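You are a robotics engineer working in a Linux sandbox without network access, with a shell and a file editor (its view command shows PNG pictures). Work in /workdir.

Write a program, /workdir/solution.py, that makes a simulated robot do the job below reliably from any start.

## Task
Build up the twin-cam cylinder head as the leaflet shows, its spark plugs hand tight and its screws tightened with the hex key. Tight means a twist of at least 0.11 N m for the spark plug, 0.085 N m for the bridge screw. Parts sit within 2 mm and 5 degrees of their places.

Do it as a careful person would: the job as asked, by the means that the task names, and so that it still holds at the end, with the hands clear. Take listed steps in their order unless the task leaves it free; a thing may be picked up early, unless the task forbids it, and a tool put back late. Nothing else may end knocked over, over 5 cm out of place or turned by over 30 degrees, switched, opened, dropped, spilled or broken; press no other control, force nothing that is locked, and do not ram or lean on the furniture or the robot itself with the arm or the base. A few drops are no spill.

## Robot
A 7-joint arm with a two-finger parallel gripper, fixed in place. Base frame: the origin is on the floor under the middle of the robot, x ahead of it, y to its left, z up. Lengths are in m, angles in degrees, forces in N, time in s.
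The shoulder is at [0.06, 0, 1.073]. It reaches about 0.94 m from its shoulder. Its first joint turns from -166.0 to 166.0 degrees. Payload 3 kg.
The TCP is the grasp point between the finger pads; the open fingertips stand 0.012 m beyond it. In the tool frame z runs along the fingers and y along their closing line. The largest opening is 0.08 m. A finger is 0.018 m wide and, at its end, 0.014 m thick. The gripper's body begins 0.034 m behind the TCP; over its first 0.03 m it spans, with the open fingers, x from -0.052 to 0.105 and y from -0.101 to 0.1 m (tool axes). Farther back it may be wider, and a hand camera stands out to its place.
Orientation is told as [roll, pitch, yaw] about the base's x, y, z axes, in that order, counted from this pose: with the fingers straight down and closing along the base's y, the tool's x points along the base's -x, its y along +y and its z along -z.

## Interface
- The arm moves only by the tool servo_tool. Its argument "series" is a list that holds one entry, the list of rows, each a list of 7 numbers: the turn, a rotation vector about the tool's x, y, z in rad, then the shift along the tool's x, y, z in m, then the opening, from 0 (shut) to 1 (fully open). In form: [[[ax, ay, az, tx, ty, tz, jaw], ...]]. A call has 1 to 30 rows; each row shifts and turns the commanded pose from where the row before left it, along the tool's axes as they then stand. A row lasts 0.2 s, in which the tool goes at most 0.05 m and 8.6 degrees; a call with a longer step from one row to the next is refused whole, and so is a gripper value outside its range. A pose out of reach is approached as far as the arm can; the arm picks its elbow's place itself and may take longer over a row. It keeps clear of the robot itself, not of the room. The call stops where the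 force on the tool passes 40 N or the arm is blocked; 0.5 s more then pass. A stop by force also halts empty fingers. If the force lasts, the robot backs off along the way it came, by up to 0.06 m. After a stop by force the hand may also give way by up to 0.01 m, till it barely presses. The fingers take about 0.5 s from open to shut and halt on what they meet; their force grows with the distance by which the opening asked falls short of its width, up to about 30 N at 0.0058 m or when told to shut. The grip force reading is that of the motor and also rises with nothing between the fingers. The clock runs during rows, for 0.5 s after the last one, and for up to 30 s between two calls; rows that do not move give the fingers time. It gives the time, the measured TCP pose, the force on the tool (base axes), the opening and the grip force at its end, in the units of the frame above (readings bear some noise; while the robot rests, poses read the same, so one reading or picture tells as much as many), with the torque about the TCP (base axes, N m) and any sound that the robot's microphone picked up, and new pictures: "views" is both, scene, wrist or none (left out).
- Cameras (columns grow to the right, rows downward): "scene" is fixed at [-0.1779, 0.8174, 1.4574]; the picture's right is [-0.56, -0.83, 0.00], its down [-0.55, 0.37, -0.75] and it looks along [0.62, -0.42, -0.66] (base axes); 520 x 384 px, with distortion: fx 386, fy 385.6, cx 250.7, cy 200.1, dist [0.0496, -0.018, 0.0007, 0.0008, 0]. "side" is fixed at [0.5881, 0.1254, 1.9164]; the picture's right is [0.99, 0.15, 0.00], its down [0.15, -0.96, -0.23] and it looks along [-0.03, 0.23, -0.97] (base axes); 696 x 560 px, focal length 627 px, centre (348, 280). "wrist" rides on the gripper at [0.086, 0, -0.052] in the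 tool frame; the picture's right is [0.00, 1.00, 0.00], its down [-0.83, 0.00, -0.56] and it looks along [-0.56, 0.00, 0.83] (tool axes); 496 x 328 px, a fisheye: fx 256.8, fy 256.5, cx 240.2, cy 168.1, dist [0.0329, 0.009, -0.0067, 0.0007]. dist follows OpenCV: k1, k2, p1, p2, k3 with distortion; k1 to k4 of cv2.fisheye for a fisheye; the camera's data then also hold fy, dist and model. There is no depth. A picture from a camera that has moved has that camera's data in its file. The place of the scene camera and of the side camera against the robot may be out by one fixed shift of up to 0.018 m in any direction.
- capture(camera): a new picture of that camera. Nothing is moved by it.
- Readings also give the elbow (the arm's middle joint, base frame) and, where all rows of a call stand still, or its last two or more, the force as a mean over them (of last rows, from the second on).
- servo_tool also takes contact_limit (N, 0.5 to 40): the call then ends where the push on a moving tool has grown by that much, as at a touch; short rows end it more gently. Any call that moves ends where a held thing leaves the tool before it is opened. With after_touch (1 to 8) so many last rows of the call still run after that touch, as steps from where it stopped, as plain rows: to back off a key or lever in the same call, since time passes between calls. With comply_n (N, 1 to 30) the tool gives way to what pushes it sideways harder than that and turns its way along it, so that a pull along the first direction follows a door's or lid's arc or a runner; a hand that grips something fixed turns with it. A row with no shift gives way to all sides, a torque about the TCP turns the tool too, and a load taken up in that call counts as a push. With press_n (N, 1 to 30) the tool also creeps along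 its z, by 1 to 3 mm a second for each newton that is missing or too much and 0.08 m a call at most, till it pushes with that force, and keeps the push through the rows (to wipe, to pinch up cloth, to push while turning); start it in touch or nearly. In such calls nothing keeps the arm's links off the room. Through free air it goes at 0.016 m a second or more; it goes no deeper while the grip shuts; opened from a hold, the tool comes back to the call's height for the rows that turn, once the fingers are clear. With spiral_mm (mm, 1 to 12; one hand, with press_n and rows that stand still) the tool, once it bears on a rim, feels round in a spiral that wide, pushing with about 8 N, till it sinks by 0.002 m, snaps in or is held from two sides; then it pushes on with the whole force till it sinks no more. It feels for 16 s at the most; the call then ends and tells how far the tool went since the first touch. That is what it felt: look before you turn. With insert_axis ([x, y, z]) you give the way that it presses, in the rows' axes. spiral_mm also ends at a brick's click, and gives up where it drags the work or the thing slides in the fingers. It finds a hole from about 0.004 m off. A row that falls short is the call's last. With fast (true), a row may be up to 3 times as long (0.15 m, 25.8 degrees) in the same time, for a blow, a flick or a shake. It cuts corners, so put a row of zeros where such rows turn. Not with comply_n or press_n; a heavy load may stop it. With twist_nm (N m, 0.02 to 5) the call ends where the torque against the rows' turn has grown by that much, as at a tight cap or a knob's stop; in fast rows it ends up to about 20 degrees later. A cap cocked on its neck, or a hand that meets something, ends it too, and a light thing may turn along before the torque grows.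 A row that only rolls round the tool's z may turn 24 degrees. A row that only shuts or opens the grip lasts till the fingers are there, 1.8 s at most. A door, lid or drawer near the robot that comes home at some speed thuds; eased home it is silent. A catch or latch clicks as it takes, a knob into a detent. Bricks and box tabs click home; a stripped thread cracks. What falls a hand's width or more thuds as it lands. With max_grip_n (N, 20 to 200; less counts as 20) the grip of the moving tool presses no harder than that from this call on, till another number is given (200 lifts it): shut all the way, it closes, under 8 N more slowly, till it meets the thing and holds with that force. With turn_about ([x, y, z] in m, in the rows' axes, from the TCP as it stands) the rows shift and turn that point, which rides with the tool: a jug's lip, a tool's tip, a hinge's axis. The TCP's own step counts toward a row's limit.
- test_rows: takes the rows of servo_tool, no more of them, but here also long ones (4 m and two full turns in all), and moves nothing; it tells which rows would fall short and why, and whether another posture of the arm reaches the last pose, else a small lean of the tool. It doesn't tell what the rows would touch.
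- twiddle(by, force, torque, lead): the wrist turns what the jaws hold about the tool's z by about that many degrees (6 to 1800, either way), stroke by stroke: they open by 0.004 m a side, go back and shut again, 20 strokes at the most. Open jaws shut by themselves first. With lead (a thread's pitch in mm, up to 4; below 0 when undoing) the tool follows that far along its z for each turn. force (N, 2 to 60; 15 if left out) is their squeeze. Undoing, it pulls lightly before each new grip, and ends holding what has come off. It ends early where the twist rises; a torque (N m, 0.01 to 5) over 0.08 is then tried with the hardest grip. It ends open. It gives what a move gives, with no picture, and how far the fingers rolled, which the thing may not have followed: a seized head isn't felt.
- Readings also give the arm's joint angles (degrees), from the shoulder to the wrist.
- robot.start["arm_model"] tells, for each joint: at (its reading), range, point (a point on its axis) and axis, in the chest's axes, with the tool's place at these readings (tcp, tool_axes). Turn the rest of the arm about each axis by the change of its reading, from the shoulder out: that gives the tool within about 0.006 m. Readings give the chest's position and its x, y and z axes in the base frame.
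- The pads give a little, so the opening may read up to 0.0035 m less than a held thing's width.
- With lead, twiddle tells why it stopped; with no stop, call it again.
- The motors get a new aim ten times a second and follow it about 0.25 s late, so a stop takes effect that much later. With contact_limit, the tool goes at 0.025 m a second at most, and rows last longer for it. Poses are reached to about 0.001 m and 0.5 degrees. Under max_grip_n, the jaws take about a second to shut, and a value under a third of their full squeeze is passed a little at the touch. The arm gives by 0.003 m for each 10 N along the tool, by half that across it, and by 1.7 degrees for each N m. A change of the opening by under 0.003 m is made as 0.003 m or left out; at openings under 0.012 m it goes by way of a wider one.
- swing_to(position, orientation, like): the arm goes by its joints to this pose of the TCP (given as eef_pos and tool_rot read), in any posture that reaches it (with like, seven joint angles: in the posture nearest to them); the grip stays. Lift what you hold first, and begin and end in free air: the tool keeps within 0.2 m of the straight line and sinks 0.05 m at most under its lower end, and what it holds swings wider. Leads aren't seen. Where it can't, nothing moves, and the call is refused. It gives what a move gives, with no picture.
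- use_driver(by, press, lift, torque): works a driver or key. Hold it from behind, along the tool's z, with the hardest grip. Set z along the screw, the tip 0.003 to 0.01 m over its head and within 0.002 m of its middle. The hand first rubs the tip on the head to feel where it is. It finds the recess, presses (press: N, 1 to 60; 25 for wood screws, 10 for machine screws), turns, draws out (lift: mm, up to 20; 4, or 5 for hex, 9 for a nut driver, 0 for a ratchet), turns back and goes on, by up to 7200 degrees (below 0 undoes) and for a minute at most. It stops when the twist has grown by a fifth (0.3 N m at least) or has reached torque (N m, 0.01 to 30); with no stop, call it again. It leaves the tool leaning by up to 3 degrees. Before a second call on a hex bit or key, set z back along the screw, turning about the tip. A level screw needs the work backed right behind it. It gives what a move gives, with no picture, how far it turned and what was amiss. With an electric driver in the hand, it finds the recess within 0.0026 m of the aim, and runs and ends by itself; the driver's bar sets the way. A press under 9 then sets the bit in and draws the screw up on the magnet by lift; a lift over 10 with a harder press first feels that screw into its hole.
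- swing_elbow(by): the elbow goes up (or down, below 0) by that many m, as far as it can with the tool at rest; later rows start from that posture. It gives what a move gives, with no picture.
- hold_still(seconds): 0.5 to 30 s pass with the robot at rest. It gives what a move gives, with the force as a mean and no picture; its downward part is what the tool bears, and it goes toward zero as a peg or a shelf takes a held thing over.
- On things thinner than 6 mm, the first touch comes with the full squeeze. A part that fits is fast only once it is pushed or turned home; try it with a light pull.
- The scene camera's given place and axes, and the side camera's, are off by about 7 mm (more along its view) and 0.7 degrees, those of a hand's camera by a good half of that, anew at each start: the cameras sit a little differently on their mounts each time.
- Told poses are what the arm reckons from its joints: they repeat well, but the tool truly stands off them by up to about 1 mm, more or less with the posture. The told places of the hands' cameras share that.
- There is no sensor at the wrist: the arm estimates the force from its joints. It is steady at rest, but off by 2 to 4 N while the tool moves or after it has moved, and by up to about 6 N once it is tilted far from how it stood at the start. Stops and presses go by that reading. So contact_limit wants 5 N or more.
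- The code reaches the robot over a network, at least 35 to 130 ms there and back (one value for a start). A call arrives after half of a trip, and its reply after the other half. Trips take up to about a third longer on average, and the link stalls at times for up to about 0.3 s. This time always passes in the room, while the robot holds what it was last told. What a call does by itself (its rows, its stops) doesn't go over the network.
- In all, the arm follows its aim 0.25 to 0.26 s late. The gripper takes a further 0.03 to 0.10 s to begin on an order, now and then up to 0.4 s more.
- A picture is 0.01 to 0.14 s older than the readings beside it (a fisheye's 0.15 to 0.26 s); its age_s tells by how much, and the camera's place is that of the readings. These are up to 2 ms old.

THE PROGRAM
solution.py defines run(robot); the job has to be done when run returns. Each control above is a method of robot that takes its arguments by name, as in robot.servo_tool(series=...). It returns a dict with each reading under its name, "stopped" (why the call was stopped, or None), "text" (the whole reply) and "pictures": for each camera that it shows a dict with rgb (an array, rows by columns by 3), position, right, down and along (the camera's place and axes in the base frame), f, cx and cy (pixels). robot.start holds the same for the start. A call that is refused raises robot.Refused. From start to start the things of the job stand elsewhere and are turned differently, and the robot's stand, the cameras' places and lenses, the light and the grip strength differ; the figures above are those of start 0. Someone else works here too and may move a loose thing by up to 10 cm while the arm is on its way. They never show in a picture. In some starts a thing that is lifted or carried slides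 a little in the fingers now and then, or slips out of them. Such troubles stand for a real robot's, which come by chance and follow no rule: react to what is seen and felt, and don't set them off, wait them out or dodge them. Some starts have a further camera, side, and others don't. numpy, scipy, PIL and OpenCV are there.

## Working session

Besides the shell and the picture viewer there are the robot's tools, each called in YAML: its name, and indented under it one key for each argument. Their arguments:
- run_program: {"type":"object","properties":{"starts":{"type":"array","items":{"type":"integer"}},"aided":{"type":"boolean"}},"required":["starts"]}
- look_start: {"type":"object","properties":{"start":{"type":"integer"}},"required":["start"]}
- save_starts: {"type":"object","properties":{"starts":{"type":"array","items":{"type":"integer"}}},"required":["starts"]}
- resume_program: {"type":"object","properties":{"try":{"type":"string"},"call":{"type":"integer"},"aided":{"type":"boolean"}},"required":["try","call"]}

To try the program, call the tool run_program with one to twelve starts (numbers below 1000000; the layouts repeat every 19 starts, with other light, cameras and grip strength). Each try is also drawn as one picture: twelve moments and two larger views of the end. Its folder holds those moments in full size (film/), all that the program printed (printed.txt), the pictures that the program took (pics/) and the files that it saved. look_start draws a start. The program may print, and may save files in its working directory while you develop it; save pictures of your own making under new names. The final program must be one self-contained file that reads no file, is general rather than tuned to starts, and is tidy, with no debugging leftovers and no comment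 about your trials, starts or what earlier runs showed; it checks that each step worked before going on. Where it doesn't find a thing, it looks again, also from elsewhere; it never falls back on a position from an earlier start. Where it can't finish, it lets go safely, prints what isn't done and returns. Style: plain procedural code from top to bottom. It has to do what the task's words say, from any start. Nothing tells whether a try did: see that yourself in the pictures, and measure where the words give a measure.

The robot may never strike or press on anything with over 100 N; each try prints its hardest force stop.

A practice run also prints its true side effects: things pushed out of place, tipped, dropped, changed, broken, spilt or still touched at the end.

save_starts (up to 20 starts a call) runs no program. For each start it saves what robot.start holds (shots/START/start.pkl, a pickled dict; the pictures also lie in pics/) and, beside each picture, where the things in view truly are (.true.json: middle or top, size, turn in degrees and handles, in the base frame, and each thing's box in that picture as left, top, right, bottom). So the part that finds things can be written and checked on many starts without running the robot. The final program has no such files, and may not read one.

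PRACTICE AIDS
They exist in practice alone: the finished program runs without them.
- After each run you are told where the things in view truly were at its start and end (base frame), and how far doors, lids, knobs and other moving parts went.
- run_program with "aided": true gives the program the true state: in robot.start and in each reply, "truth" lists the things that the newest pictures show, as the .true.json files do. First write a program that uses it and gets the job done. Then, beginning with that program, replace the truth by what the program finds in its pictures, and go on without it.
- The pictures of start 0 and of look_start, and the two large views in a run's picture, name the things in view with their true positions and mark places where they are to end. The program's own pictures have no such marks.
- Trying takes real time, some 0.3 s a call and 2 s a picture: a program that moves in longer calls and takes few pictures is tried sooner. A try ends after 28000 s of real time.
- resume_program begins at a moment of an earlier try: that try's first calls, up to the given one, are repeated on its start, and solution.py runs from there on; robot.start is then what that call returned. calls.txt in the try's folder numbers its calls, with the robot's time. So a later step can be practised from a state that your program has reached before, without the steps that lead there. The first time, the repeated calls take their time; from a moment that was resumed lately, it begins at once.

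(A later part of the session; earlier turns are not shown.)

```bash
cd /workdir; cat src/60_plan* src/65_move*
```

```text
# ---------------------------------------------------------------- room for the hand

MAP = np.array([0.8, 0.5])      # half the size of the height map, in the head's frame; a cell is 1 mm wide
PLAY = 0.0035                   # how far an open finger stands off the thing that it takes or leaves


def map_frame(slope):
    """Base frame to map. With a slope, the map is sheared: it shows the room for a hand that comes in aslant."""
    shear = np.eye(4)
    shear[:2, 2] = np.negative(slope)
    return shear @ shift(*MAP, DECK) @ inverse(room['head'])


def heights(thing, slope):
    """The cells of the height map that a thing covers, and its heights there over the bench."""
    key = thing['pose'].tobytes(), slope
    if key not in thing.setdefault('mapped', {}):
        pose = map_frame(slope) @ thing['pose']
        corners = apply(pose, corners_of(thing['kind']))[:, :2]
        low, high = (np.clip(ends * 1000, 0, 2000 * MAP).astype(int) for ends in (corners.min(0), corners.max(0) + 0.002))
        cells = np.mgrid[low[0]:high[0], low[1]:high[1], 1000:1001].transpose(1, 2, 3, 0)[:, :, 0] / 1000
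        top = 1 - cast(SHAPES[thing['kind']], apply(inverse(pose), cells), -inverse(pose)[:3, 2])[0]
        thing['mapped'][key] = np.s_[low[0]:high[0], low[1]:high[1]], top
    return thing['mapped'][key]


def relief(margin, without=None, slope=(0, 0), kinds=tuple(SHAPES)):
    """The height map of all things of these kinds but one, each grown sideways by a margin."""
    level = np.zeros((2000 * MAP).astype(int), np.float32)
    for thing in things:
        if thing is not without and thing is not arm['load'] and thing['kind'] in kinds:
            cells, top = heights(thing, slope)
            level[cells] = np.maximum(level[cells], top)
    return cv2.dilate(level, cv2.getStructuringElement(cv2.MORPH_ELLIPSE, (int(2000 * margin) + 1,) * 2)), map_frame(slope)


def headroom(terrain, poses, points):
    """For each pose, the least height of its points over a height map."""
    level, poses = terrain[0], np.float32(terrain[1] @ poses)
    at = poses[:, :3, :3] @ np.float32(points).swapaxes(-1, -2) + poses[:, :3, 3:]
    rows, columns = (np.clip(at[:, i] * 1000 + 0.5, 0, level.shape[i] - 1).astype(np.int32) for i in (0, 1))
    return (at[:, 2] - level[rows, columns]).min(1)


def skin(low, high, step):
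    """Points on the faces of a box that is given in mm."""
    axes = [np.linspace(a, b, int(np.ceil((b - a) / step)) + 1) for a, b in zip(low, high)]
    points = np.stack(np.meshgrid(*axes), -1).reshape(-1, 3)
    return points[((points == low) | (points == high)).any(1)] / 1000


FINGER = np.vstack([skin((-9, 0, -6), (9, 14.5, 12), 3.7), skin((-9, 6, -15), (9, 21, -9), 6), skin((-9, 4, -34), (9, 26, -20), 7)])
BODY = np.array([((-20, -101, -68), (20, 101, -34)), ((-35, -101, -100), (35, 101, -75)), ((-52, -22, -82), (-25, 22, -45)),
                 ((30, -19, -100), (108, 19, -66)), ((56, -19, -60), (103, 19, -58)), ((74, -19, -52), (96, 19, -49)),
                 ((-42, -101, -165), (42, 45, -103)), ((-20, 45, -130), (20, 101, -103)), ((-45, -45, -260), (45, 45, -170))])
PALM = np.vstack([skin(*ends, step) for ends, step in zip(BODY, (10, 14, 10, 13, 10, 10, 19, 19, 23))])
BALL = np.array([(x, y, -np.sqrt(0.058 ** 2 - x * x - y * y)) for x, y, _ in grid(0.056, 0.056, 0.016).reshape(-1, 3) if np.hypot(x, y) < 0.058])


def fingers(opening):
    return np.vstack([(FINGER + opening / 2 * Y) * [1, side, 1] for side in (-1, 1)])


def arm_headroom(terrain, joints):
    """The same for the arm's wrist and forearm, whose shell bulges to one side."""
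    _, axes, points = chain(joints)
    balls = [points[:, 5] + back * (points[:, 3] - points[:, 5]) + aside * axes[:, 5] for back, aside in
             ((0, -0.005), (0, 0.04), (0, 0.075), (0.15, 0.07), (0.3, 0.07), (0.2, 0), (0.4, 0), (0.7, 0), (1, 0))]
    return headroom(terrain, np.tile(np.eye(4), (len(joints), 1, 1)), np.concatenate([b[:, None] + BALL for b in balls], 1))


def strain(joints):
    """Grows from zero as a posture comes near the ends of the joints' ranges."""
    low, high = np.array(arm['model']['range']).T
    low[3] = 18
    return (np.clip(1 - np.minimum(joints - low, high - joints) / 25, 0, 1) ** 2).sum(1)


def surroundings(thing, slope=(0, 0)):
    """Height maps without a thing, grown by several margins in mm."""
    return {margin: relief(margin / 1000, thing, slope) for margin in (1, 4, 8, 13)}


def times_among(tools, tried):
    """For each of these tool poses, how many of the tried ones are much the same."""
    return sum((np.linalg.norm(tools[:, :3, 3] - tool[:3, 3], axis=1) < 0.02) & (np.abs(tools - tool).max((1, 2)) < 0.3) for tool in tried)


def tool_costs(tools, openings, maps):
    """How awkward each of these tool poses is; infinity where the hand has no room or the arm does not reach."""
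    cost = (angle(tools[:, :3, 2], -Z) / 35) ** 2 + 4 * np.abs(tools[:, 2, 1])
    good = (tools[:, 2, 2] < -0.45) & (np.abs(tools[:, 2, 1]) < 0.72)
    for opening in np.unique(openings[good]):
        some = np.flatnonzero(good & (openings == opening))
        good[some] = headroom(maps[1], tools[some], fingers(opening)) > 0.0004
        some = some[good[some]]
        cost[some] += sum(weight * (headroom(maps[margin], tools[some], fingers(opening)) < 0) for margin, weight in ((4, 1.5), (8, 0.5)))
    good[good] = headroom(maps[4], tools[good], PALM) > 0.002
    if good.any():
        joints, reached = solve_joints(tools[good])
        spare = arm_headroom(maps[8], joints)
        cost[good] += (4 * strain(joints) + np.clip(2 - headroom(maps[13], tools[good], PALM) / 0.004, 0, 2)
                       + np.clip(2 - spare / 0.025, 0, 2))
        good[good] = reached & (spare > 0.01)
    return np.where(good & (times_among(tools, arm['blocked']) < 2), cost + 6 * times_among(tools, arm['failed']), np.inf)


# ---------------------------------------------------------------- ways to hold things
# A grip is the tool's pose in the thing's frame, the thing's width there, a cost, and what it is good for:
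# to fit the thing into its place, to carry it, to drag it between the fingers, or to press on it with shut fingers.

FIT, CARRY, DRAG, PRESS = range(4)


def grip(middle, closing, pointing, width, cost, use, within=np.eye(4)):
    """The pads' middle lies at a point given in mm. The hand may take it either way round."""
    pose = frame(np.array([np.cross(closing, pointing), closing, pointing]).T, np.array(middle) / 1000) @ shift(0, 0, -0.003)
    return [dict(pose=within @ pose @ turn(Z, half), width=width / 1000, cost=cost, use=use,
                 opening=0.0 if use == PRESS else min(width / 1000 + 2 * PLAY, 0.08)) for half in (0, 180)]


def slanted(degrees, toward=X):
    """Down the z axis, leaning toward another axis."""
    return np.sin(np.radians(degrees)) * toward - np.cos(np.radians(degrees)) * Z


def corner(degrees):
    """How far a pad reaches beyond its middle, in mm, when the hand leans by this much."""
    return 9 * (abs(np.sin(np.radians(degrees))) + abs(np.cos(np.radians(degrees))))


SLANTS = 0, -15, 15, -30, 30, -43, 43


def stem_grips(at, width, depths, fits):
    """Grips across a plug or a screw; the pads reach past its axis by one of the depths."""
    return [g for n, depth in enumerate(depths) for slant in (35, 45, 55, 70, 90, 110, 125, 135)
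            for g in grip((depth - corner(slant), 0, at), Y, slanted(slant), width,
                          1.5 * n + (abs(slant - 45) / 20 if fits and slant < 60 else 0), FIT if fits and slant < 60 and n < 2 else CARRY)]


def skew_grips(kind, at, length, width, skews, tips):
    """Grips at an angle to a lying plug or screw, which turns between the pads; the fingertips end at one of these heights."""
    grips = []
    for skew in skews:
        a = np.radians(abs(skew))
        span = min(length * np.sin(a) + width * np.cos(a), (24 * np.sin(a) + width) / np.cos(a))
        within = inverse(STOCK[kind][1][0]) @ shift(at / 1000, 0, 0) @ turn(Z, skew)
        grips += [g for n, tip in enumerate(tips) for slant in SLANTS
                  for g in grip((0, 0, tip + corner(slant)), Y, slanted(slant), round(span), 3 + n + np.sin(2 * a), CARRY, within)]
    return grips


def press_grips(points, within=np.eye(4)):
    """The shut fingertips on top of a thing, at one of these points in mm."""
    return [g for point in points for yaw in range(0, 180, 15) for slant in SLANTS
            for g in grip((0, 0, corner(slant)), Y, slanted(slant), 0, 3, PRESS,
                          within @ shift(np.array(point) / 1000) @ turn(Z, yaw) @ shift(offset(slant) / 1000, 0, 0))]


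def offset(slant):
    """Where the pads' middle lies, in mm, from the lowest edge of fingertips that lean by this much."""
    return 9 * np.sign(slant) * (np.cos(np.radians(slant)) - abs(np.sin(np.radians(slant))))


def tappet_grips(width):
    return ([g for slant in (0, 10, 20, 30, 40) for g in grip((0, 0, 11.7 + corner(slant)), Y, slanted(slant), width, 0, FIT)]
            + [g for x, z, slant in ((0, 14, 15), (0, 14, 30), (0, 14, 45), (-7, 18, 47), (0, 9, 155), (0, 9, 180))
               for g in grip((x, 0, z), Y, slanted(slant), width, 1 - x / 3, CARRY)]
            + [g for slant in range(45, 136, 15) for g in grip((-3, 0, 12 + (90 - slant) / 15), Y, slanted(slant), width, 2, CARRY)]
            + [g for slant in (0, 15) for roll in (-12, 12)
               for g in grip((0, 0, 0), Y, slanted(slant), width + 3, 3, CARRY, shift(0, 0, 0.02) @ turn(X, roll))]
            + [g for slant in (0, 15, 30, 45) for g in grip((offset(slant), 0, 24 + corner(slant)), Y, slanted(slant), 0, 3, PRESS)])


def cam_grips(balance):
    """Grips on a camshaft. The farther from its point of balance it is held, the sooner it tips in the fingers."""
    stations = [(-42, z, 0, 17.6, z / 2 + 1, FIT) for z in (-2, 0, 1.5)] + [(-6, -3.5, 0, 17.6, 0, FIT)]
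    stations += [(1 if slant > 20 else -4, 0, slant, 17.6, 1 + abs(slant) / 15, FIT) for slant in (0, -15, 15, -30, 30)]
    stations += [(42, 0, 0, 17.6, 5, DRAG), (-88, 0, 0, 22, 5, DRAG), (-86, 0, -20, 22, 5, DRAG)]
    stations += [(90, 0, slant, 22, 5, DRAG) for slant in (20, 0, -20, -40)]
    across = [g for x, z, slant, width, cost, use in stations for roll in (*range(0, 360, 6), -9, -15)
              for g in grip((x, 0, z), Y, slanted(slant), width, cost + 7 * (abs(x - balance) > 30 and use == FIT), use, turn(X, roll))]
    return across + [g for roll in range(-180, 180, 10)
                     for g in grip((0, 0, 18.3), X, -Z, 61.4, 4, CARRY if abs(roll) < 45 else DRAG, turn(X, roll))]


def bridge_grips(side, use):
    return ([g for at in (0, -14, 14, -26, 26, -45, 45, -62, 62) for slant in SLANTS
             for g in grip((0, at, 3.5 + corner(slant)), X, slanted(slant, Y), 18, abs(at) / 12 + abs(slant) / 30,
                           use if abs(at) < 30 else DRAG, side)]
            + press_grips([(0, at, 18) for at in (0, -45, 45)], side))


def key_grips():
    """Grips across the handle, on its ends, by which a key that has fallen is set upright, and for moving it as it lies."""
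    flat, steep = inverse(STOCK['key'][1][1]), SLANTS + (-53, 53)
    return ([g for slant in steep for g in grip((0, 0, -3 if slant else 0), Y, slanted(slant), 16.5, 0, CARRY if slant else FIT)]
            + [g for slant in steep for g in grip((0, 0, 0), X, slanted(slant, Y), 73.5, 1, CARRY)]
            + [g for slant in (-55, -45, 45, 55) for g in grip((0, -5.7 * np.sign(slant), 0), X, slanted(slant, Y), 73.5, 3, CARRY)]
            + [g for x in (-22, 22) for slant in SLANTS for g in grip((x, 0, 1.5 + corner(slant)), Y, slanted(slant), 19.4, 3, CARRY, flat)]
            + [g for slant in (0, -15, 15) for g in grip((0, 23, 1.5 + corner(slant)), X, slanted(slant, Y), 14, 3, CARRY, flat)]
            + [g for y in (45, 70, 90) for slant in SLANTS for g in grip((0, y, 1 + corner(slant)), X, slanted(slant, Y), 6, 4, DRAG, flat)]
            + press_grips([(x, 0, 16.4) for x in (0, -22, 22)], flat))


GRIPS = {
    'plug': stem_grips(50, 12, (8.5, 6, 4), True) + stem_grips(27, 21, (8,), False) + stem_grips(59, 12, (6,), False)
            + skew_grips('plug', 7, 76, 19, (-45, -30, -15, 15, 30, 45), (1.5, 6)) + skew_grips('plug', 0, 76, 3, (90,), (1.5, 6))
            + press_grips([(-11, 0, 20), (12, 0, 16), (25, 0, 16)], inverse(STOCK['plug'][1][0])),
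    'screw': stem_grips(27.7, 10, (3.9, 2.5), True) + stem_grips(12, 6, (2.7,), False)
             + skew_grips('screw', 0, 31, 10, (-75, -60, -45, -30, -15, 15, 30, 45, 60, 75, 90), (0.8, 2.5))
             + press_grips([(12, 0, 10)], inverse(STOCK['screw'][1][0])),
    'large tappet': tappet_grips(30),
    'small tappet': tappet_grips(26),
    'inlet cam': cam_grips(-44),
    'exhaust cam': cam_grips(-22),
    'bridge': [g for n, side in enumerate(SIDES) for g in bridge_grips(side, CARRY if n else FIT)],
    'key': key_grips(),
}


def sound_grips(kind, grips):
    """Those grips in which the thing keeps clear of the hand's body, and the camera sees the tip of an upright key."""
    points, sound = surface_of(kind), []
    for grip in grips:
        near = 1000 * apply(inverse(grip['pose']), points)
        near = near[near[:, 2] < -30, None]
        if not ((near > BODY[:, 0] - 2) & (near < BODY[:, 1] + 2)).all(2).any():
            eye = apply(grip['pose'], (0.086, 0, -0.052))
            if kind != 'key' or grip['pose'][2, 2] > -0.5 or np.isinf(cast(SHAPES[kind][:1], eye, unit([0.8 * TIP - eye]))[0]):
                sound.append(grip)
    return sound


GRIPS = {kind: sound_grips(kind, grips) for kind, grips in GRIPS.items()}


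def likenesses(kind, pose):
    """All poses in which a thing looks and fits just as in this one."""
    return np.array([pose @ turn(Z, a) for a in range(0, 360, 10 if kind in ROUND else 360 if kind in CAMS else 180)])


def grip_costs(kind, pose, uses, maps, wanted=True):
    """For each grip on a thing in this pose, its cost and the tool's pose. Only wanted grips with these uses count."""
    poses, openings, costs, use = (np.array([g[key] for g in GRIPS[kind]]) for key in ('pose', 'opening', 'cost', 'use'))
    tools = likenesses(kind, pose)[:, None] @ poses
    tried = np.zeros(tools.shape[:2], bool) | (np.isin(use, uses) & wanted)
    table = np.full(tried.shape, np.inf)
    table[tried] = tool_costs(tools[tried], np.broadcast_to(openings, tried.shape)[tried], maps)
    return table.min(0) + costs, tools[table.argmin(0), np.arange(len(costs))]


# ---------------------------------------------------------------- getting about

def hand_points():
    """Points on the hand and on what it holds, in the tool's frame."""
    load = [apply(arm['held'], surface_of(arm['load']['kind']))] if arm['load'] else []
    return np.vstack([fingers(arm['opening']), PALM] + load)


def raised(poses, joints, levels):
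    """These poses, which the arm reaches with these joint angles, at higher levels; drawn in where they would be out of reach."""
    steps = np.maximum(0, levels - poses[:, 2, 3])[:, None] * Z
    wrists = chain(joints)[2][:, 5] - SHOULDER + steps
    steps[:, :2] = -1.1 * unit(wrists[:, :2]) * np.maximum(0, np.linalg.norm(wrists, axis=1) - STRETCH)[:, None]
    return np.array([shift(step) @ pose for step, pose in zip(steps, poses)])


def route(goal, height):
    """Poses that lead to a goal along the arm's own easy way, at this height over the bench or more, and clear of all that is known."""
    joints = np.linspace(solve_joints([arm['pose']], [arm['joints']])[0][0], solve_joints([goal])[0][0], 150)
    fine = chain(joints)[0]
    fine[0], fine[-1] = arm['pose'], goal
    level = np.maximum(fine[:, 2, 3], room['bench'] + height)
    if things:
        ground, to_map = relief(0.02)
        terrain = np.maximum(ground, 0.015), to_map
        clear = np.minimum(headroom(terrain, fine, hand_points()), arm_headroom(terrain, joints) - 0.025)
        level = maximum_filter1d(np.maximum(level, fine[:, 2, 3] + 0.02 - clear), 15)
    fine = raised(fine, joints, np.minimum(np.maximum.accumulate(level), np.maximum.accumulate(level[::-1])[::-1]))
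    poses = [fine[0]]
    for pose in fine:
        off, askew = apart(poses[-1], pose)
        if off > 0.03 or askew > 6.3:
            poses.append(pose)
    return poses + [fine[-1]]


def travel(goal, height=0.0):
    """Go over everything on the bench, and down to a pose. Where the arm's posture is in the way, it swings round high up."""
    try:
        move(*route(goal, height), goal)
    except Trouble:
        check_grip()
        high = raised(np.array([arm['pose'], goal]), np.array([arm['joints'], *solve_joints([goal])[0]]), room['bench'] + 0.34)
        send(rows_along(high[:1]))
        angles = Rotation.from_matrix((high[1] @ DOWN)[:3, :3]).as_euler('xyz', degrees=True)
        call('swing_to', position=high[1][:3, 3].tolist(), orientation=angles.tolist(), like=solve_joints(high[1:])[0][0].tolist())
        move(high[1], goal)
    check_grip()


def make_room(goal):
    """Raise the elbow if the arm, the way it stands, would come too near something at a goal just below."""
    for needed in (0.02, 0.004):
        if arm_headroom(relief(0.008), solve_joints([goal], [arm['joints']])[0])[0] > needed:
            return
        call('swing_elbow', by=0.2)
    raise Trouble('there is no room for the arm')


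def pictures_of(place, distance, n, facing=-Z):
    """Pictures of a place from n sides that differ as much as can be, looking about this way and past what the hand holds."""
    views = np.array([viewpoint(place, distance + extra, spin, lean) @ shift(0, 0.07 if arm['load'] else 0, 0)
                      for extra in (0, 0.07) for spin in (-90, 0, 90, 180) for lean in (-20, 0, 20, 35, 50)])
    sights, maps = (views @ room['mount'])[:, :3, 2], surroundings(None)
    costs = tool_costs(views, np.full(len(views), 0.08), maps) + np.repeat([0, 3], len(views) // 2)
    costs += angle(sights, facing) / (20 if n > 1 else 5) + np.array([abs(spin_of(view) - spin_of(arm['pose'])) for view in views]) / 200
    costs[headroom(maps[13], views, hand_points()) < 0.015] = np.inf
    cams, spread = [], np.full(len(views), 45.0)
    for _ in range(n):
        best = np.argmin(costs - spread / 6)
        if np.isinf(costs[best]):
            raise Trouble('there is no room to look')
        travel(views[best], 0.1)
        cams.append(look())
        spread = np.minimum(spread, angle(sights, sights[best]))
    return cams


def take_stock(rows):
    search(survey(rows), dict(pose=room['head'] @ shift(0, -0.02, -DECK), half=(0.66, 0.32)))


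def is_gone(cams, thing):
    """Whether pictures that ought to show a thing's outline do not."""
    outline, pose, seen, shown = outline_among(thing, thing['pose']), thing['pose'], 0, 0
    for cam in cams:
        marks = outline(apply(inverse(pose), cam['pose'][:3, 3]))
        if len(marks):
            seen += edge_strength(cam, marks, pose[None]).sum()
            shown += sample(cam['clear'], project(cam, apply(pose, marks[None, :, :3]))).sum()
    return shown > 30 and seen < 0.2 * shown


def look_round(place, doubted=None):
    """Look afresh at the bench round a place: forget what has gone from there, and search for all that is missing."""
    below = np.array([*place[:2], room['bench']])
    cams = pictures_of(below, 0.24 + np.clip(place[2] - room['bench'] - 0.02, 0, 0.06), 3)
    gone = [thing for thing in things if thing is doubted or (
        not thing['fitted'] and thing is not arm['load'] and thing['kind'] != 'leaflet'
        and np.linalg.norm((thing['pose'][:3, 3] - below)[:2]) < 0.18 and is_gone(cams, thing))]
    for thing in gone:
        forget(thing)
    tall = [thing for thing in gone if middle_of(thing['kind'], thing['pose'])[2] > room['bench'] + 0.05]
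    search(cams, dict(pose=shift(below), half=(0.24, 0.24)), tall)
    for thing in gone:
        if thing['kind'] in missing():
            x, y, _ = apply(inverse(room['head']), middle_of(thing['kind'], thing['pose']))
            cams = survey([(np.clip(y + aside, -0.25, 0.15), 0.28, x + aside * np.array([-1, 1])) for aside in (-0.09, 0.09)])
            search(cams, dict(pose=room['head'] @ shift(x, y, -DECK), half=(0.3, 0.3)))


def find_again(thing):
    """A thing may not be where it was thought to be: look for it near there."""
    look_round(middle_of(thing['kind'], thing['pose']), thing)


def loose(kind):
    """The things of a kind that are not fitted. If none is known, the whole bench is searched."""
    for rows in (FIRST_ROWS, SECOND_ROWS, None):
        found = [thing for thing in of_kind(kind) if not thing['fitted']]
        if found:
            return found
        if rows is None:
            raise Lost('no %s is to be found' % kind)
        take_stock(rows)
```

```bash
cd /workdir; cat src/70_handle*
```

```text
# ---------------------------------------------------------------- taking and putting

# Things that hold the key or a camshaft: where that then stands in their frames, and how deep it has gone in.
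HOSTS = {'stand': ([(0, 0, 0.112)], 0.030), 'block': ([(-0.095, 0, 0.111), (-0.035, 0, 0.111)], 0.011),
         'rack': ([(0, -0.04, 0.036), (0, 0.04, 0.036)], 0.011)}
EMPTY = 0.001       # fingers that shut further than this hold nothing


def hosts(kind):
    return of_kind('rack') if kind in CAMS else of_kind('block') + of_kind('stand') if kind == 'key' else []


def has_slipped():
    return arm['load'] is not None and arm['opening'] < max(arm['width'] - 0.003, EMPTY)


def check_grip():
    if has_slipped():
        raise Trouble('the %s has slipped out of the fingers' % arm['load']['kind'])


def way_out(tool, way=Z):
    """The way along which open fingers come and go; a rolled hand keeps square to their closing line."""
    roll = tool[2, 1]
    return way if abs(roll) < 0.08 else (Z - roll * tool[:3, 1]) / (1 - roll ** 2)


def stand_off(tools, way):
    """The poses from which open fingers come in along a way to these poses of the tool."""
    terrain, points = relief(0.004), np.vstack([fingers(0.08), PALM])
    lifts = np.full(len(tools), 0.045)
    for _ in range(20):
        poses = np.array([shift(lift * way_out(tool, way)) @ tool for lift, tool in zip(lifts, tools)])
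        lifts += 0.005 * (headroom(terrain, poses, points) < 0.008)
    return poses


def approach(thing, tool, opening, way=Z):
    """Look at a thing from above, and bring the fingers down to it. Gives False if it is not just where it was thought to be."""
    kind, before, above = thing['kind'], thing['pose'], stand_off([tool], way)[0] @ inverse(tool)
    arm['aim'], way = tool, way_out(tool, way)
    travel(above @ tool)
    cam = look()
    if refit([cam], thing, reaches=(10, 6, 4, 2)) < 0.45:
        arm['failed'].append(tool)
        thing['pose'] = before
        find_again(thing)
        return False
    off, askew = apart(before, thing['pose'])
    if off > 0.002 or askew > 4:
        return False
    tool = thing['pose'] @ inverse(before) @ tool
    make_room(tool)
    set_jaws(opening)
    move(shift(-0.006 * way) @ above @ tool)
    if lower(tool) > 0.003:
        arm['blocked'].append(tool)
        move(above @ tool, step=0.015)
        look_round(tool[:3, 3])
        raise Trouble('the fingers met something on the way to the %s' % kind)
    return True


def grasp(thing, number):
    """Shut the fingers on a thing. They centre it and set it square, but do not shift it along the pads."""
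    grip = GRIPS[thing['kind']][number]
    nominal = inverse(grip['pose'])
    seen = min(inverse(arm['pose']) @ likenesses(thing['kind'], thing['pose']), key=lambda pose: np.abs(pose - nominal).sum())
    error = seen @ grip['pose']
    set_jaws(0)
    if arm['opening'] < EMPTY or not (grip['use'] > FIT or abs(arm['opening'] + 0.0008 - grip['width']) < 0.002):
        set_jaws(grip['opening'])
        rise(0.04, way_out(arm['pose']))
        find_again(thing)
        raise Trouble('the fingers did not get hold of the %s' % thing['kind'])
    held = shift(error[0, 3], 0, error[2, 3]) @ turn(Y, np.degrees(error[0, 2])) @ nominal
    arm.update(load=thing, grip=grip, number=number, held=held, width=arm['opening'])


def seeming_shift(cam, points, a, b):
    """How far apart, in m across the line of sight, these points of a thing are in two poses."""
    sights = [apply(pose, points) - cam['pose'][:3, 3] for pose in (a, b)]
    return (np.radians(angle(*sights)) * np.linalg.norm(sights[0], axis=1)).mean()


def gauge(cam):
    """See how the load sits in the fingers, in which it may have slid or turned. Tells how far it has moved there."""
    cam, thing = mount_camera(dict(cam)), arm['load']
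    pose = cam['tool'] @ arm['held']
    outline = outline_among(thing, pose)
    marks = outline(apply(inverse(pose), cam['pose'][:3, 3]))
    slides = np.mgrid[-3:10.1:0.8, -9:9.1:1.5, -10:10.1:1].reshape(3, -1).T
    poses = np.array([shift(0, 0, -down / 1000) @ cam['tool'] @ shift(along / 1000, 0, 0) @ turn(Y, tilt) @ arm['held']
                      for down, along, tilt in slides])
    strength = edge_strength(cam, marks, poses)
    crosswise, far = abs(marks[:, 3:6] @ arm['held'][1, :3]) > 0.7, apply(arm['held'], marks[:, :3])[:, 2] > 0.06
    scores = sum(strength[:, group].mean(1) for group in (crosswise & far, crosswise & ~far, ~crosswise) if group.any())
    best = poses[np.argmax(scores / (scores.max() + 1e-6) - np.abs(slides) @ [0.006, 0.01, 0.008])]
    seen, share = fit_pose([cam], outline, best, (0.001, 0.0003, 0.001, 0.5, 1, 0.5), (4, 2.5, 2), cam['tool'])
    moved = seeming_shift(cam, corners_of(thing['kind']), pose, seen)
    if share > 0.4 and (moved > 0.003 or thing['kind'] == 'key'):
        arm['held'] = inverse(cam['tool']) @ seen
        return moved
    return 0.0


def gauge_key(tool):
    """See how the key sits in the fingers, near a pose of the tool, at a place where the bare bench lies behind its tip."""
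    poses = np.array([shift(offset) @ tool for offset in sorted(grid(0.24, 0.24, 0.02).reshape(-1, 3), key=np.linalg.norm)])
    tip, terrain = apply(arm['held'], TIP), relief(0.02)
    sight = tip - room['mount'][:3, 3]
    behind = tip + np.linspace(0, (room['bench'] - apply(tool, tip)[2]) / (tool[2, :3] @ sight), 30)[:, None] * sight
    good = (headroom(terrain, poses, behind) > -0.001) & (headroom(terrain, poses, hand_points()) > 0.005)
    good &= inward(poses[:, :3, 3] + tool[:3, :3] @ behind[-1]) > 0
    good[good] = solve_joints(poses[good])[1]
    travel(poses[good.argmax()])
    gauge(look())


def let_go():
    """Open the fingers a little, and draw them off."""
    thing = arm['load']
    thing['pose'] = upright(thing['kind'], arm['pose'] @ arm['held'])
    arm['load'] = None
    set_jaws(max(arm['grip']['opening'], arm['opening'] + 2 * PLAY))
    rise(0.04, way_out(arm['pose']))


def aimed(tool):
    """A tool pose that was planned for the grip as it should be, set right for the grip as it is."""
    return tool @ inverse(arm['grip']['pose']) @ inverse(arm['held'])


def set_down(tool):
    """Put the load down on the bench, and see how it has come to lie."""
    thing, arm['aim'] = arm['load'], tool
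    travel(shift(0, 0, 0.03) @ tool)
    make_room(tool)
    lower(shift(0, 0, 0.0005) @ tool)
    let_go()
    find_again(thing)


def insert(tool, depth, host=None):
    """Lower the load into a hole or a bearing, which guides it over the last stretch of this depth, and let go of it there."""
    kind, arm['aim'] = arm['load']['kind'], tool
    hover = shift(0, 0, depth + (0.045 if kind in CAMS else 0.028))
    if kind == 'key':
        gauge_key(hover @ tool)
    travel(hover @ aimed(tool))
    cam = look()
    if host:
        before = host['pose']
        if refit([cam], host) < 0.4:
            find_again(host)
            raise Trouble('the %s is not where it was' % host['kind'])
        tool = host['pose'] @ inverse(before) @ tool
    if kind in RODS + ('bridge',) and gauge(cam):
        raise Trouble('the %s has slid in the fingers' % kind)
    goal = aimed(tool)
    make_room(goal)
    settle(shift(0, 0, depth + 0.006) @ goal)
    if lower(goal) > 0.002:
        push_down(10, **{} if kind in CAMS else dict(spiral_mm=4))
    check_grip()
    if arm['pose'][2, 3] > goal[2, 3] + depth - 0.003:
        rise(depth + 0.02)
        raise Trouble('the %s does not go into its place' % kind)
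    let_go()


def stow(tool):
    """Put the key into its stand or the block, or a camshaft into the rack, whichever the tool's pose is meant for."""
    thing = arm['load']
    kind, place = thing['kind'], (tool @ inverse(arm['grip']['pose']))[:2, 3]
    host = min(hosts(kind), key=lambda host: np.linalg.norm(host['pose'][:2, 3] - place) / size_of(host['kind']))
    insert(tool, HOSTS[host['kind']][1], host)
    if locate(pictures_of(middle_of(kind, thing['pose']), 0.22, 3), thing) < 0.45:
        find_again(thing)
        raise Trouble('the %s has not stayed in the %s' % (kind, host['kind']))


# ---------------------------------------------------------------- choosing grips and stopovers

SPOTS = grid(0.65, 0.35, 0.005) - DECK * Z      # places on the bench, in the head's frame


def inward(points):
    """How far points lie inside the part of the bench over which things were found spread."""
    spots = apply(inverse(room['head']), points)[..., :2]
    return np.minimum(spots - room['spread'].min(0), room['spread'].max(0) - spots).min(-1)


def gaps(thing, height):
    """For each spot, how far it is to any other thing that is higher than this."""
    level, to_map = relief(0, thing)
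    cells = tuple((apply(to_map @ room['head'], SPOTS)[..., :2] * 1000).astype(int).transpose(2, 0, 1))
    return cv2.distanceTransform(np.uint8(level <= height), cv2.DIST_L2, 3)[cells] / 1000


def worth(thing):
    """How well each spot suits a thing that is to be taken from there: clear of others, and in easy reach."""
    places, half = apply(room['head'], SPOTS), size_of(thing['kind']) / 2
    return (np.minimum(gaps(thing, 0.001) / (half + 0.05), 1) + np.minimum(gaps(thing, 0.06) / (half + 0.15), 1)
            + np.minimum(inward(places) / (half + 0.04), 1) - ((radius(places) - 0.6) / 0.3) ** 2)


def safe_rests(thing):
    """The ways in which a thing may be left on the bench. A camshaft would roll away."""
    kind, fallen = thing['kind'], thing['pose'][2, 2] < 0.5
    rests = STOCK[kind][1]
    if kind in CAMS or kind == 'key':
        return rests[1:] if kind == 'key' and fallen else []
    if kind == 'bridge' and fallen:
        return [*SIDES[:3], ON_END]
    return rests if kind in TAPPETS else rests[:1]


def stopovers(thing):
    """Poses in which a thing can be left on the way, to be taken anew."""
    kind, rests, poses = thing['kind'], safe_rests(thing), []
    if hosts(kind):
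        turns = ([turn(Z, yaw) @ turn(X, roll) for yaw in (0, 180) for roll in range(0, 360, 18)] if kind in CAMS
                 else [turn(Z, yaw) for yaw in range(0, 180, 15)])
        held = np.array([host['pose'] @ shift(spot) @ way for host in hosts(kind) for spot in HOSTS[host['kind']][0] for way in turns])
        poses += list(held[headroom(relief(0, thing), held, surface_of(kind)) > (-0.004 if kind in CAMS else -0.04)])
    if rests:
        value, terrain, points = worth(thing), relief(0.012, thing), apply(rests[0], surface_of(kind)) * [1, 1, 0]
        for _ in range(2 if kind in TAPPETS else 4):
            spot = SPOTS[np.unravel_index(value.argmax(), value.shape)]
            value[np.linalg.norm(SPOTS - spot, axis=2) < 0.12] = -np.inf
            for yaw in range(0, 360, 90 if kind in TAPPETS else 30):
                place = room['head'] @ shift(spot) @ turn(Z, yaw)
                if inward(apply(place, points)).min() > 0 and headroom(terrain, place[None], points)[0] > -0.001:
                    poses += [place @ rest for rest in rests]
    return poses


def by_stopovers(thing, to_go):
    """For each grip, the cost of reaching the goal by way of stopovers, and the tool's pose at the first of them."""
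    kind, maps, tables = thing['kind'], surroundings(thing), []
    for pose in stopovers(thing):
        costs, tools = grip_costs(kind, pose, (FIT, CARRY), maps)
        tables.append((costs, costs, tools))
        for tilt in (-22, 22) if kind in TAPPETS else ():       # let go of aslant, a tappet settles by itself
            aslant = shift(0, 0, 0.0047) @ pose @ shift(0, 0, 0.012) @ turn(Y, tilt) @ shift(0, 0, -0.012)
            tables.append((costs + 4, *grip_costs(kind, aslant, (CARRY,), maps)))
    if not tables:
        raise Trouble('there is no room to put the %s down' % kind)
    takes, puts, tools = (np.array(part) for part in zip(*tables))
    onward = to_go
    for _ in range(5):
        total = puts + 5 + (takes + onward).min(1, keepdims=True)
        onward = np.minimum(to_go, total.min(0))
    return total.min(0), tools[total.argmin(0), np.arange(len(to_go))]


def stop_over(tool):
    kind = arm['load']['kind']
    if kind in CAMS or kind == 'key' and (tool @ inverse(arm['grip']['pose']))[2, 2] > 0.5:
        stow(tool)
    else:
        set_down(tool)


def put_aside(to_go=None):
    """Leave the load at a stopover, which suits what is to follow if that is known."""
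    thing = arm['load']
    costs, tools = by_stopovers(thing, np.zeros(len(GRIPS[thing['kind']])) if to_go is None else to_go)
    if np.isinf(costs[arm['number']]):
        raise Trouble('there is no room to put the %s down' % thing['kind'])
    stop_over(tools[arm['number']])


def outward(thing):
    """The slope on which the hand leans away from the nearest side of the head."""
    x, y, _ = apply(inverse(room['head']), middle_of(thing['kind'], thing['pose']))
    return (0.8 * np.sign(x), 0) if abs(x) - 0.02 > abs(y) else (0, 0.8 * np.sign(y))


def best_pick(candidates, to_go):
    """The cheapest way to take one of these things, given what each grip costs from there on."""
    best = dict(cost=np.inf)
    for aslant in (False, True):
        for thing in candidates:
            slope = outward(thing) if aslant else (0, 0)
            way = room['head'][:3, :3] @ (*slope, 1)
            costs, tools = grip_costs(thing['kind'], thing['pose'], (FIT, CARRY), surroundings(thing, slope), np.isfinite(to_go))
            some = np.flatnonzero(np.isfinite(costs))
            if aslant and len(some):
                costs[some[~solve_joints(stand_off(tools[some], way))[1]]] = np.inf
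            n = np.argmin(costs + to_go)
            if costs[n] + to_go[n] < best['cost']:
                best = dict(cost=costs[n] + to_go[n], thing=thing, number=n, tool=tools[n], way=way)
        if np.isfinite(best['cost']):
            break
    return best


def pick_up(plan):
    thing = plan['thing']
    if not approach(thing, plan['tool'], GRIPS[thing['kind']][plan['number']]['opening'], plan['way']):
        return False
    grasp(thing, plan['number'])
    rise(0.045 if thing['kind'] == 'key' else 0.025, plan['way'])
    check_grip()
    return True


def on_head(thing):
    x, y, z = apply(inverse(room['head']), middle_of(thing['kind'], thing['pose']))
    return abs(x) < 0.13 and abs(y) < 0.1 and z > -0.01


def fetch(kind, goal, uses=(FIT,), wanted=True):
    """Get a loose thing into a grip that suits a goal, by way of better places if need be. Gives the tool's pose at the goal."""
    for _ in range(20):
        if arm['load'] and arm['load']['kind'] != kind:
            put_aside()
        strays = [thing for thing in loose(kind) if on_head(thing)][:1]
        to_go, ends = grip_costs(kind, goal, uses, surroundings(strays[0] if strays else None), wanted)
        if np.isinf(to_go.min()):
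            raise Trouble('the hand does not get to the place of the %s' % kind)
        if arm['load']:
            if np.isfinite(to_go[arm['number']]):
                return ends[arm['number']]
            put_aside(to_go)
            continue
        candidates = strays or loose(kind)
        plan = best_pick([thing for thing in candidates if kind in CAMS or not strays and (kind not in RODS or lies_flat(thing))], to_go)
        if plan['cost'] >= to_go.min() + 7:
            via, stops = by_stopovers(candidates[0], to_go)
            detour = best_pick(candidates, via)
            if detour['cost'] < plan['cost']:
                if pick_up(detour):
                    stop_over(stops[detour['number']])
                continue
            if np.isinf(plan['cost']):
                dislodge(candidates, np.minimum(via, to_go) - to_go.min())
                continue
        if pick_up(plan):
            return ends[plan['number']]
    raise Trouble('no %s could be taken' % kind)
```

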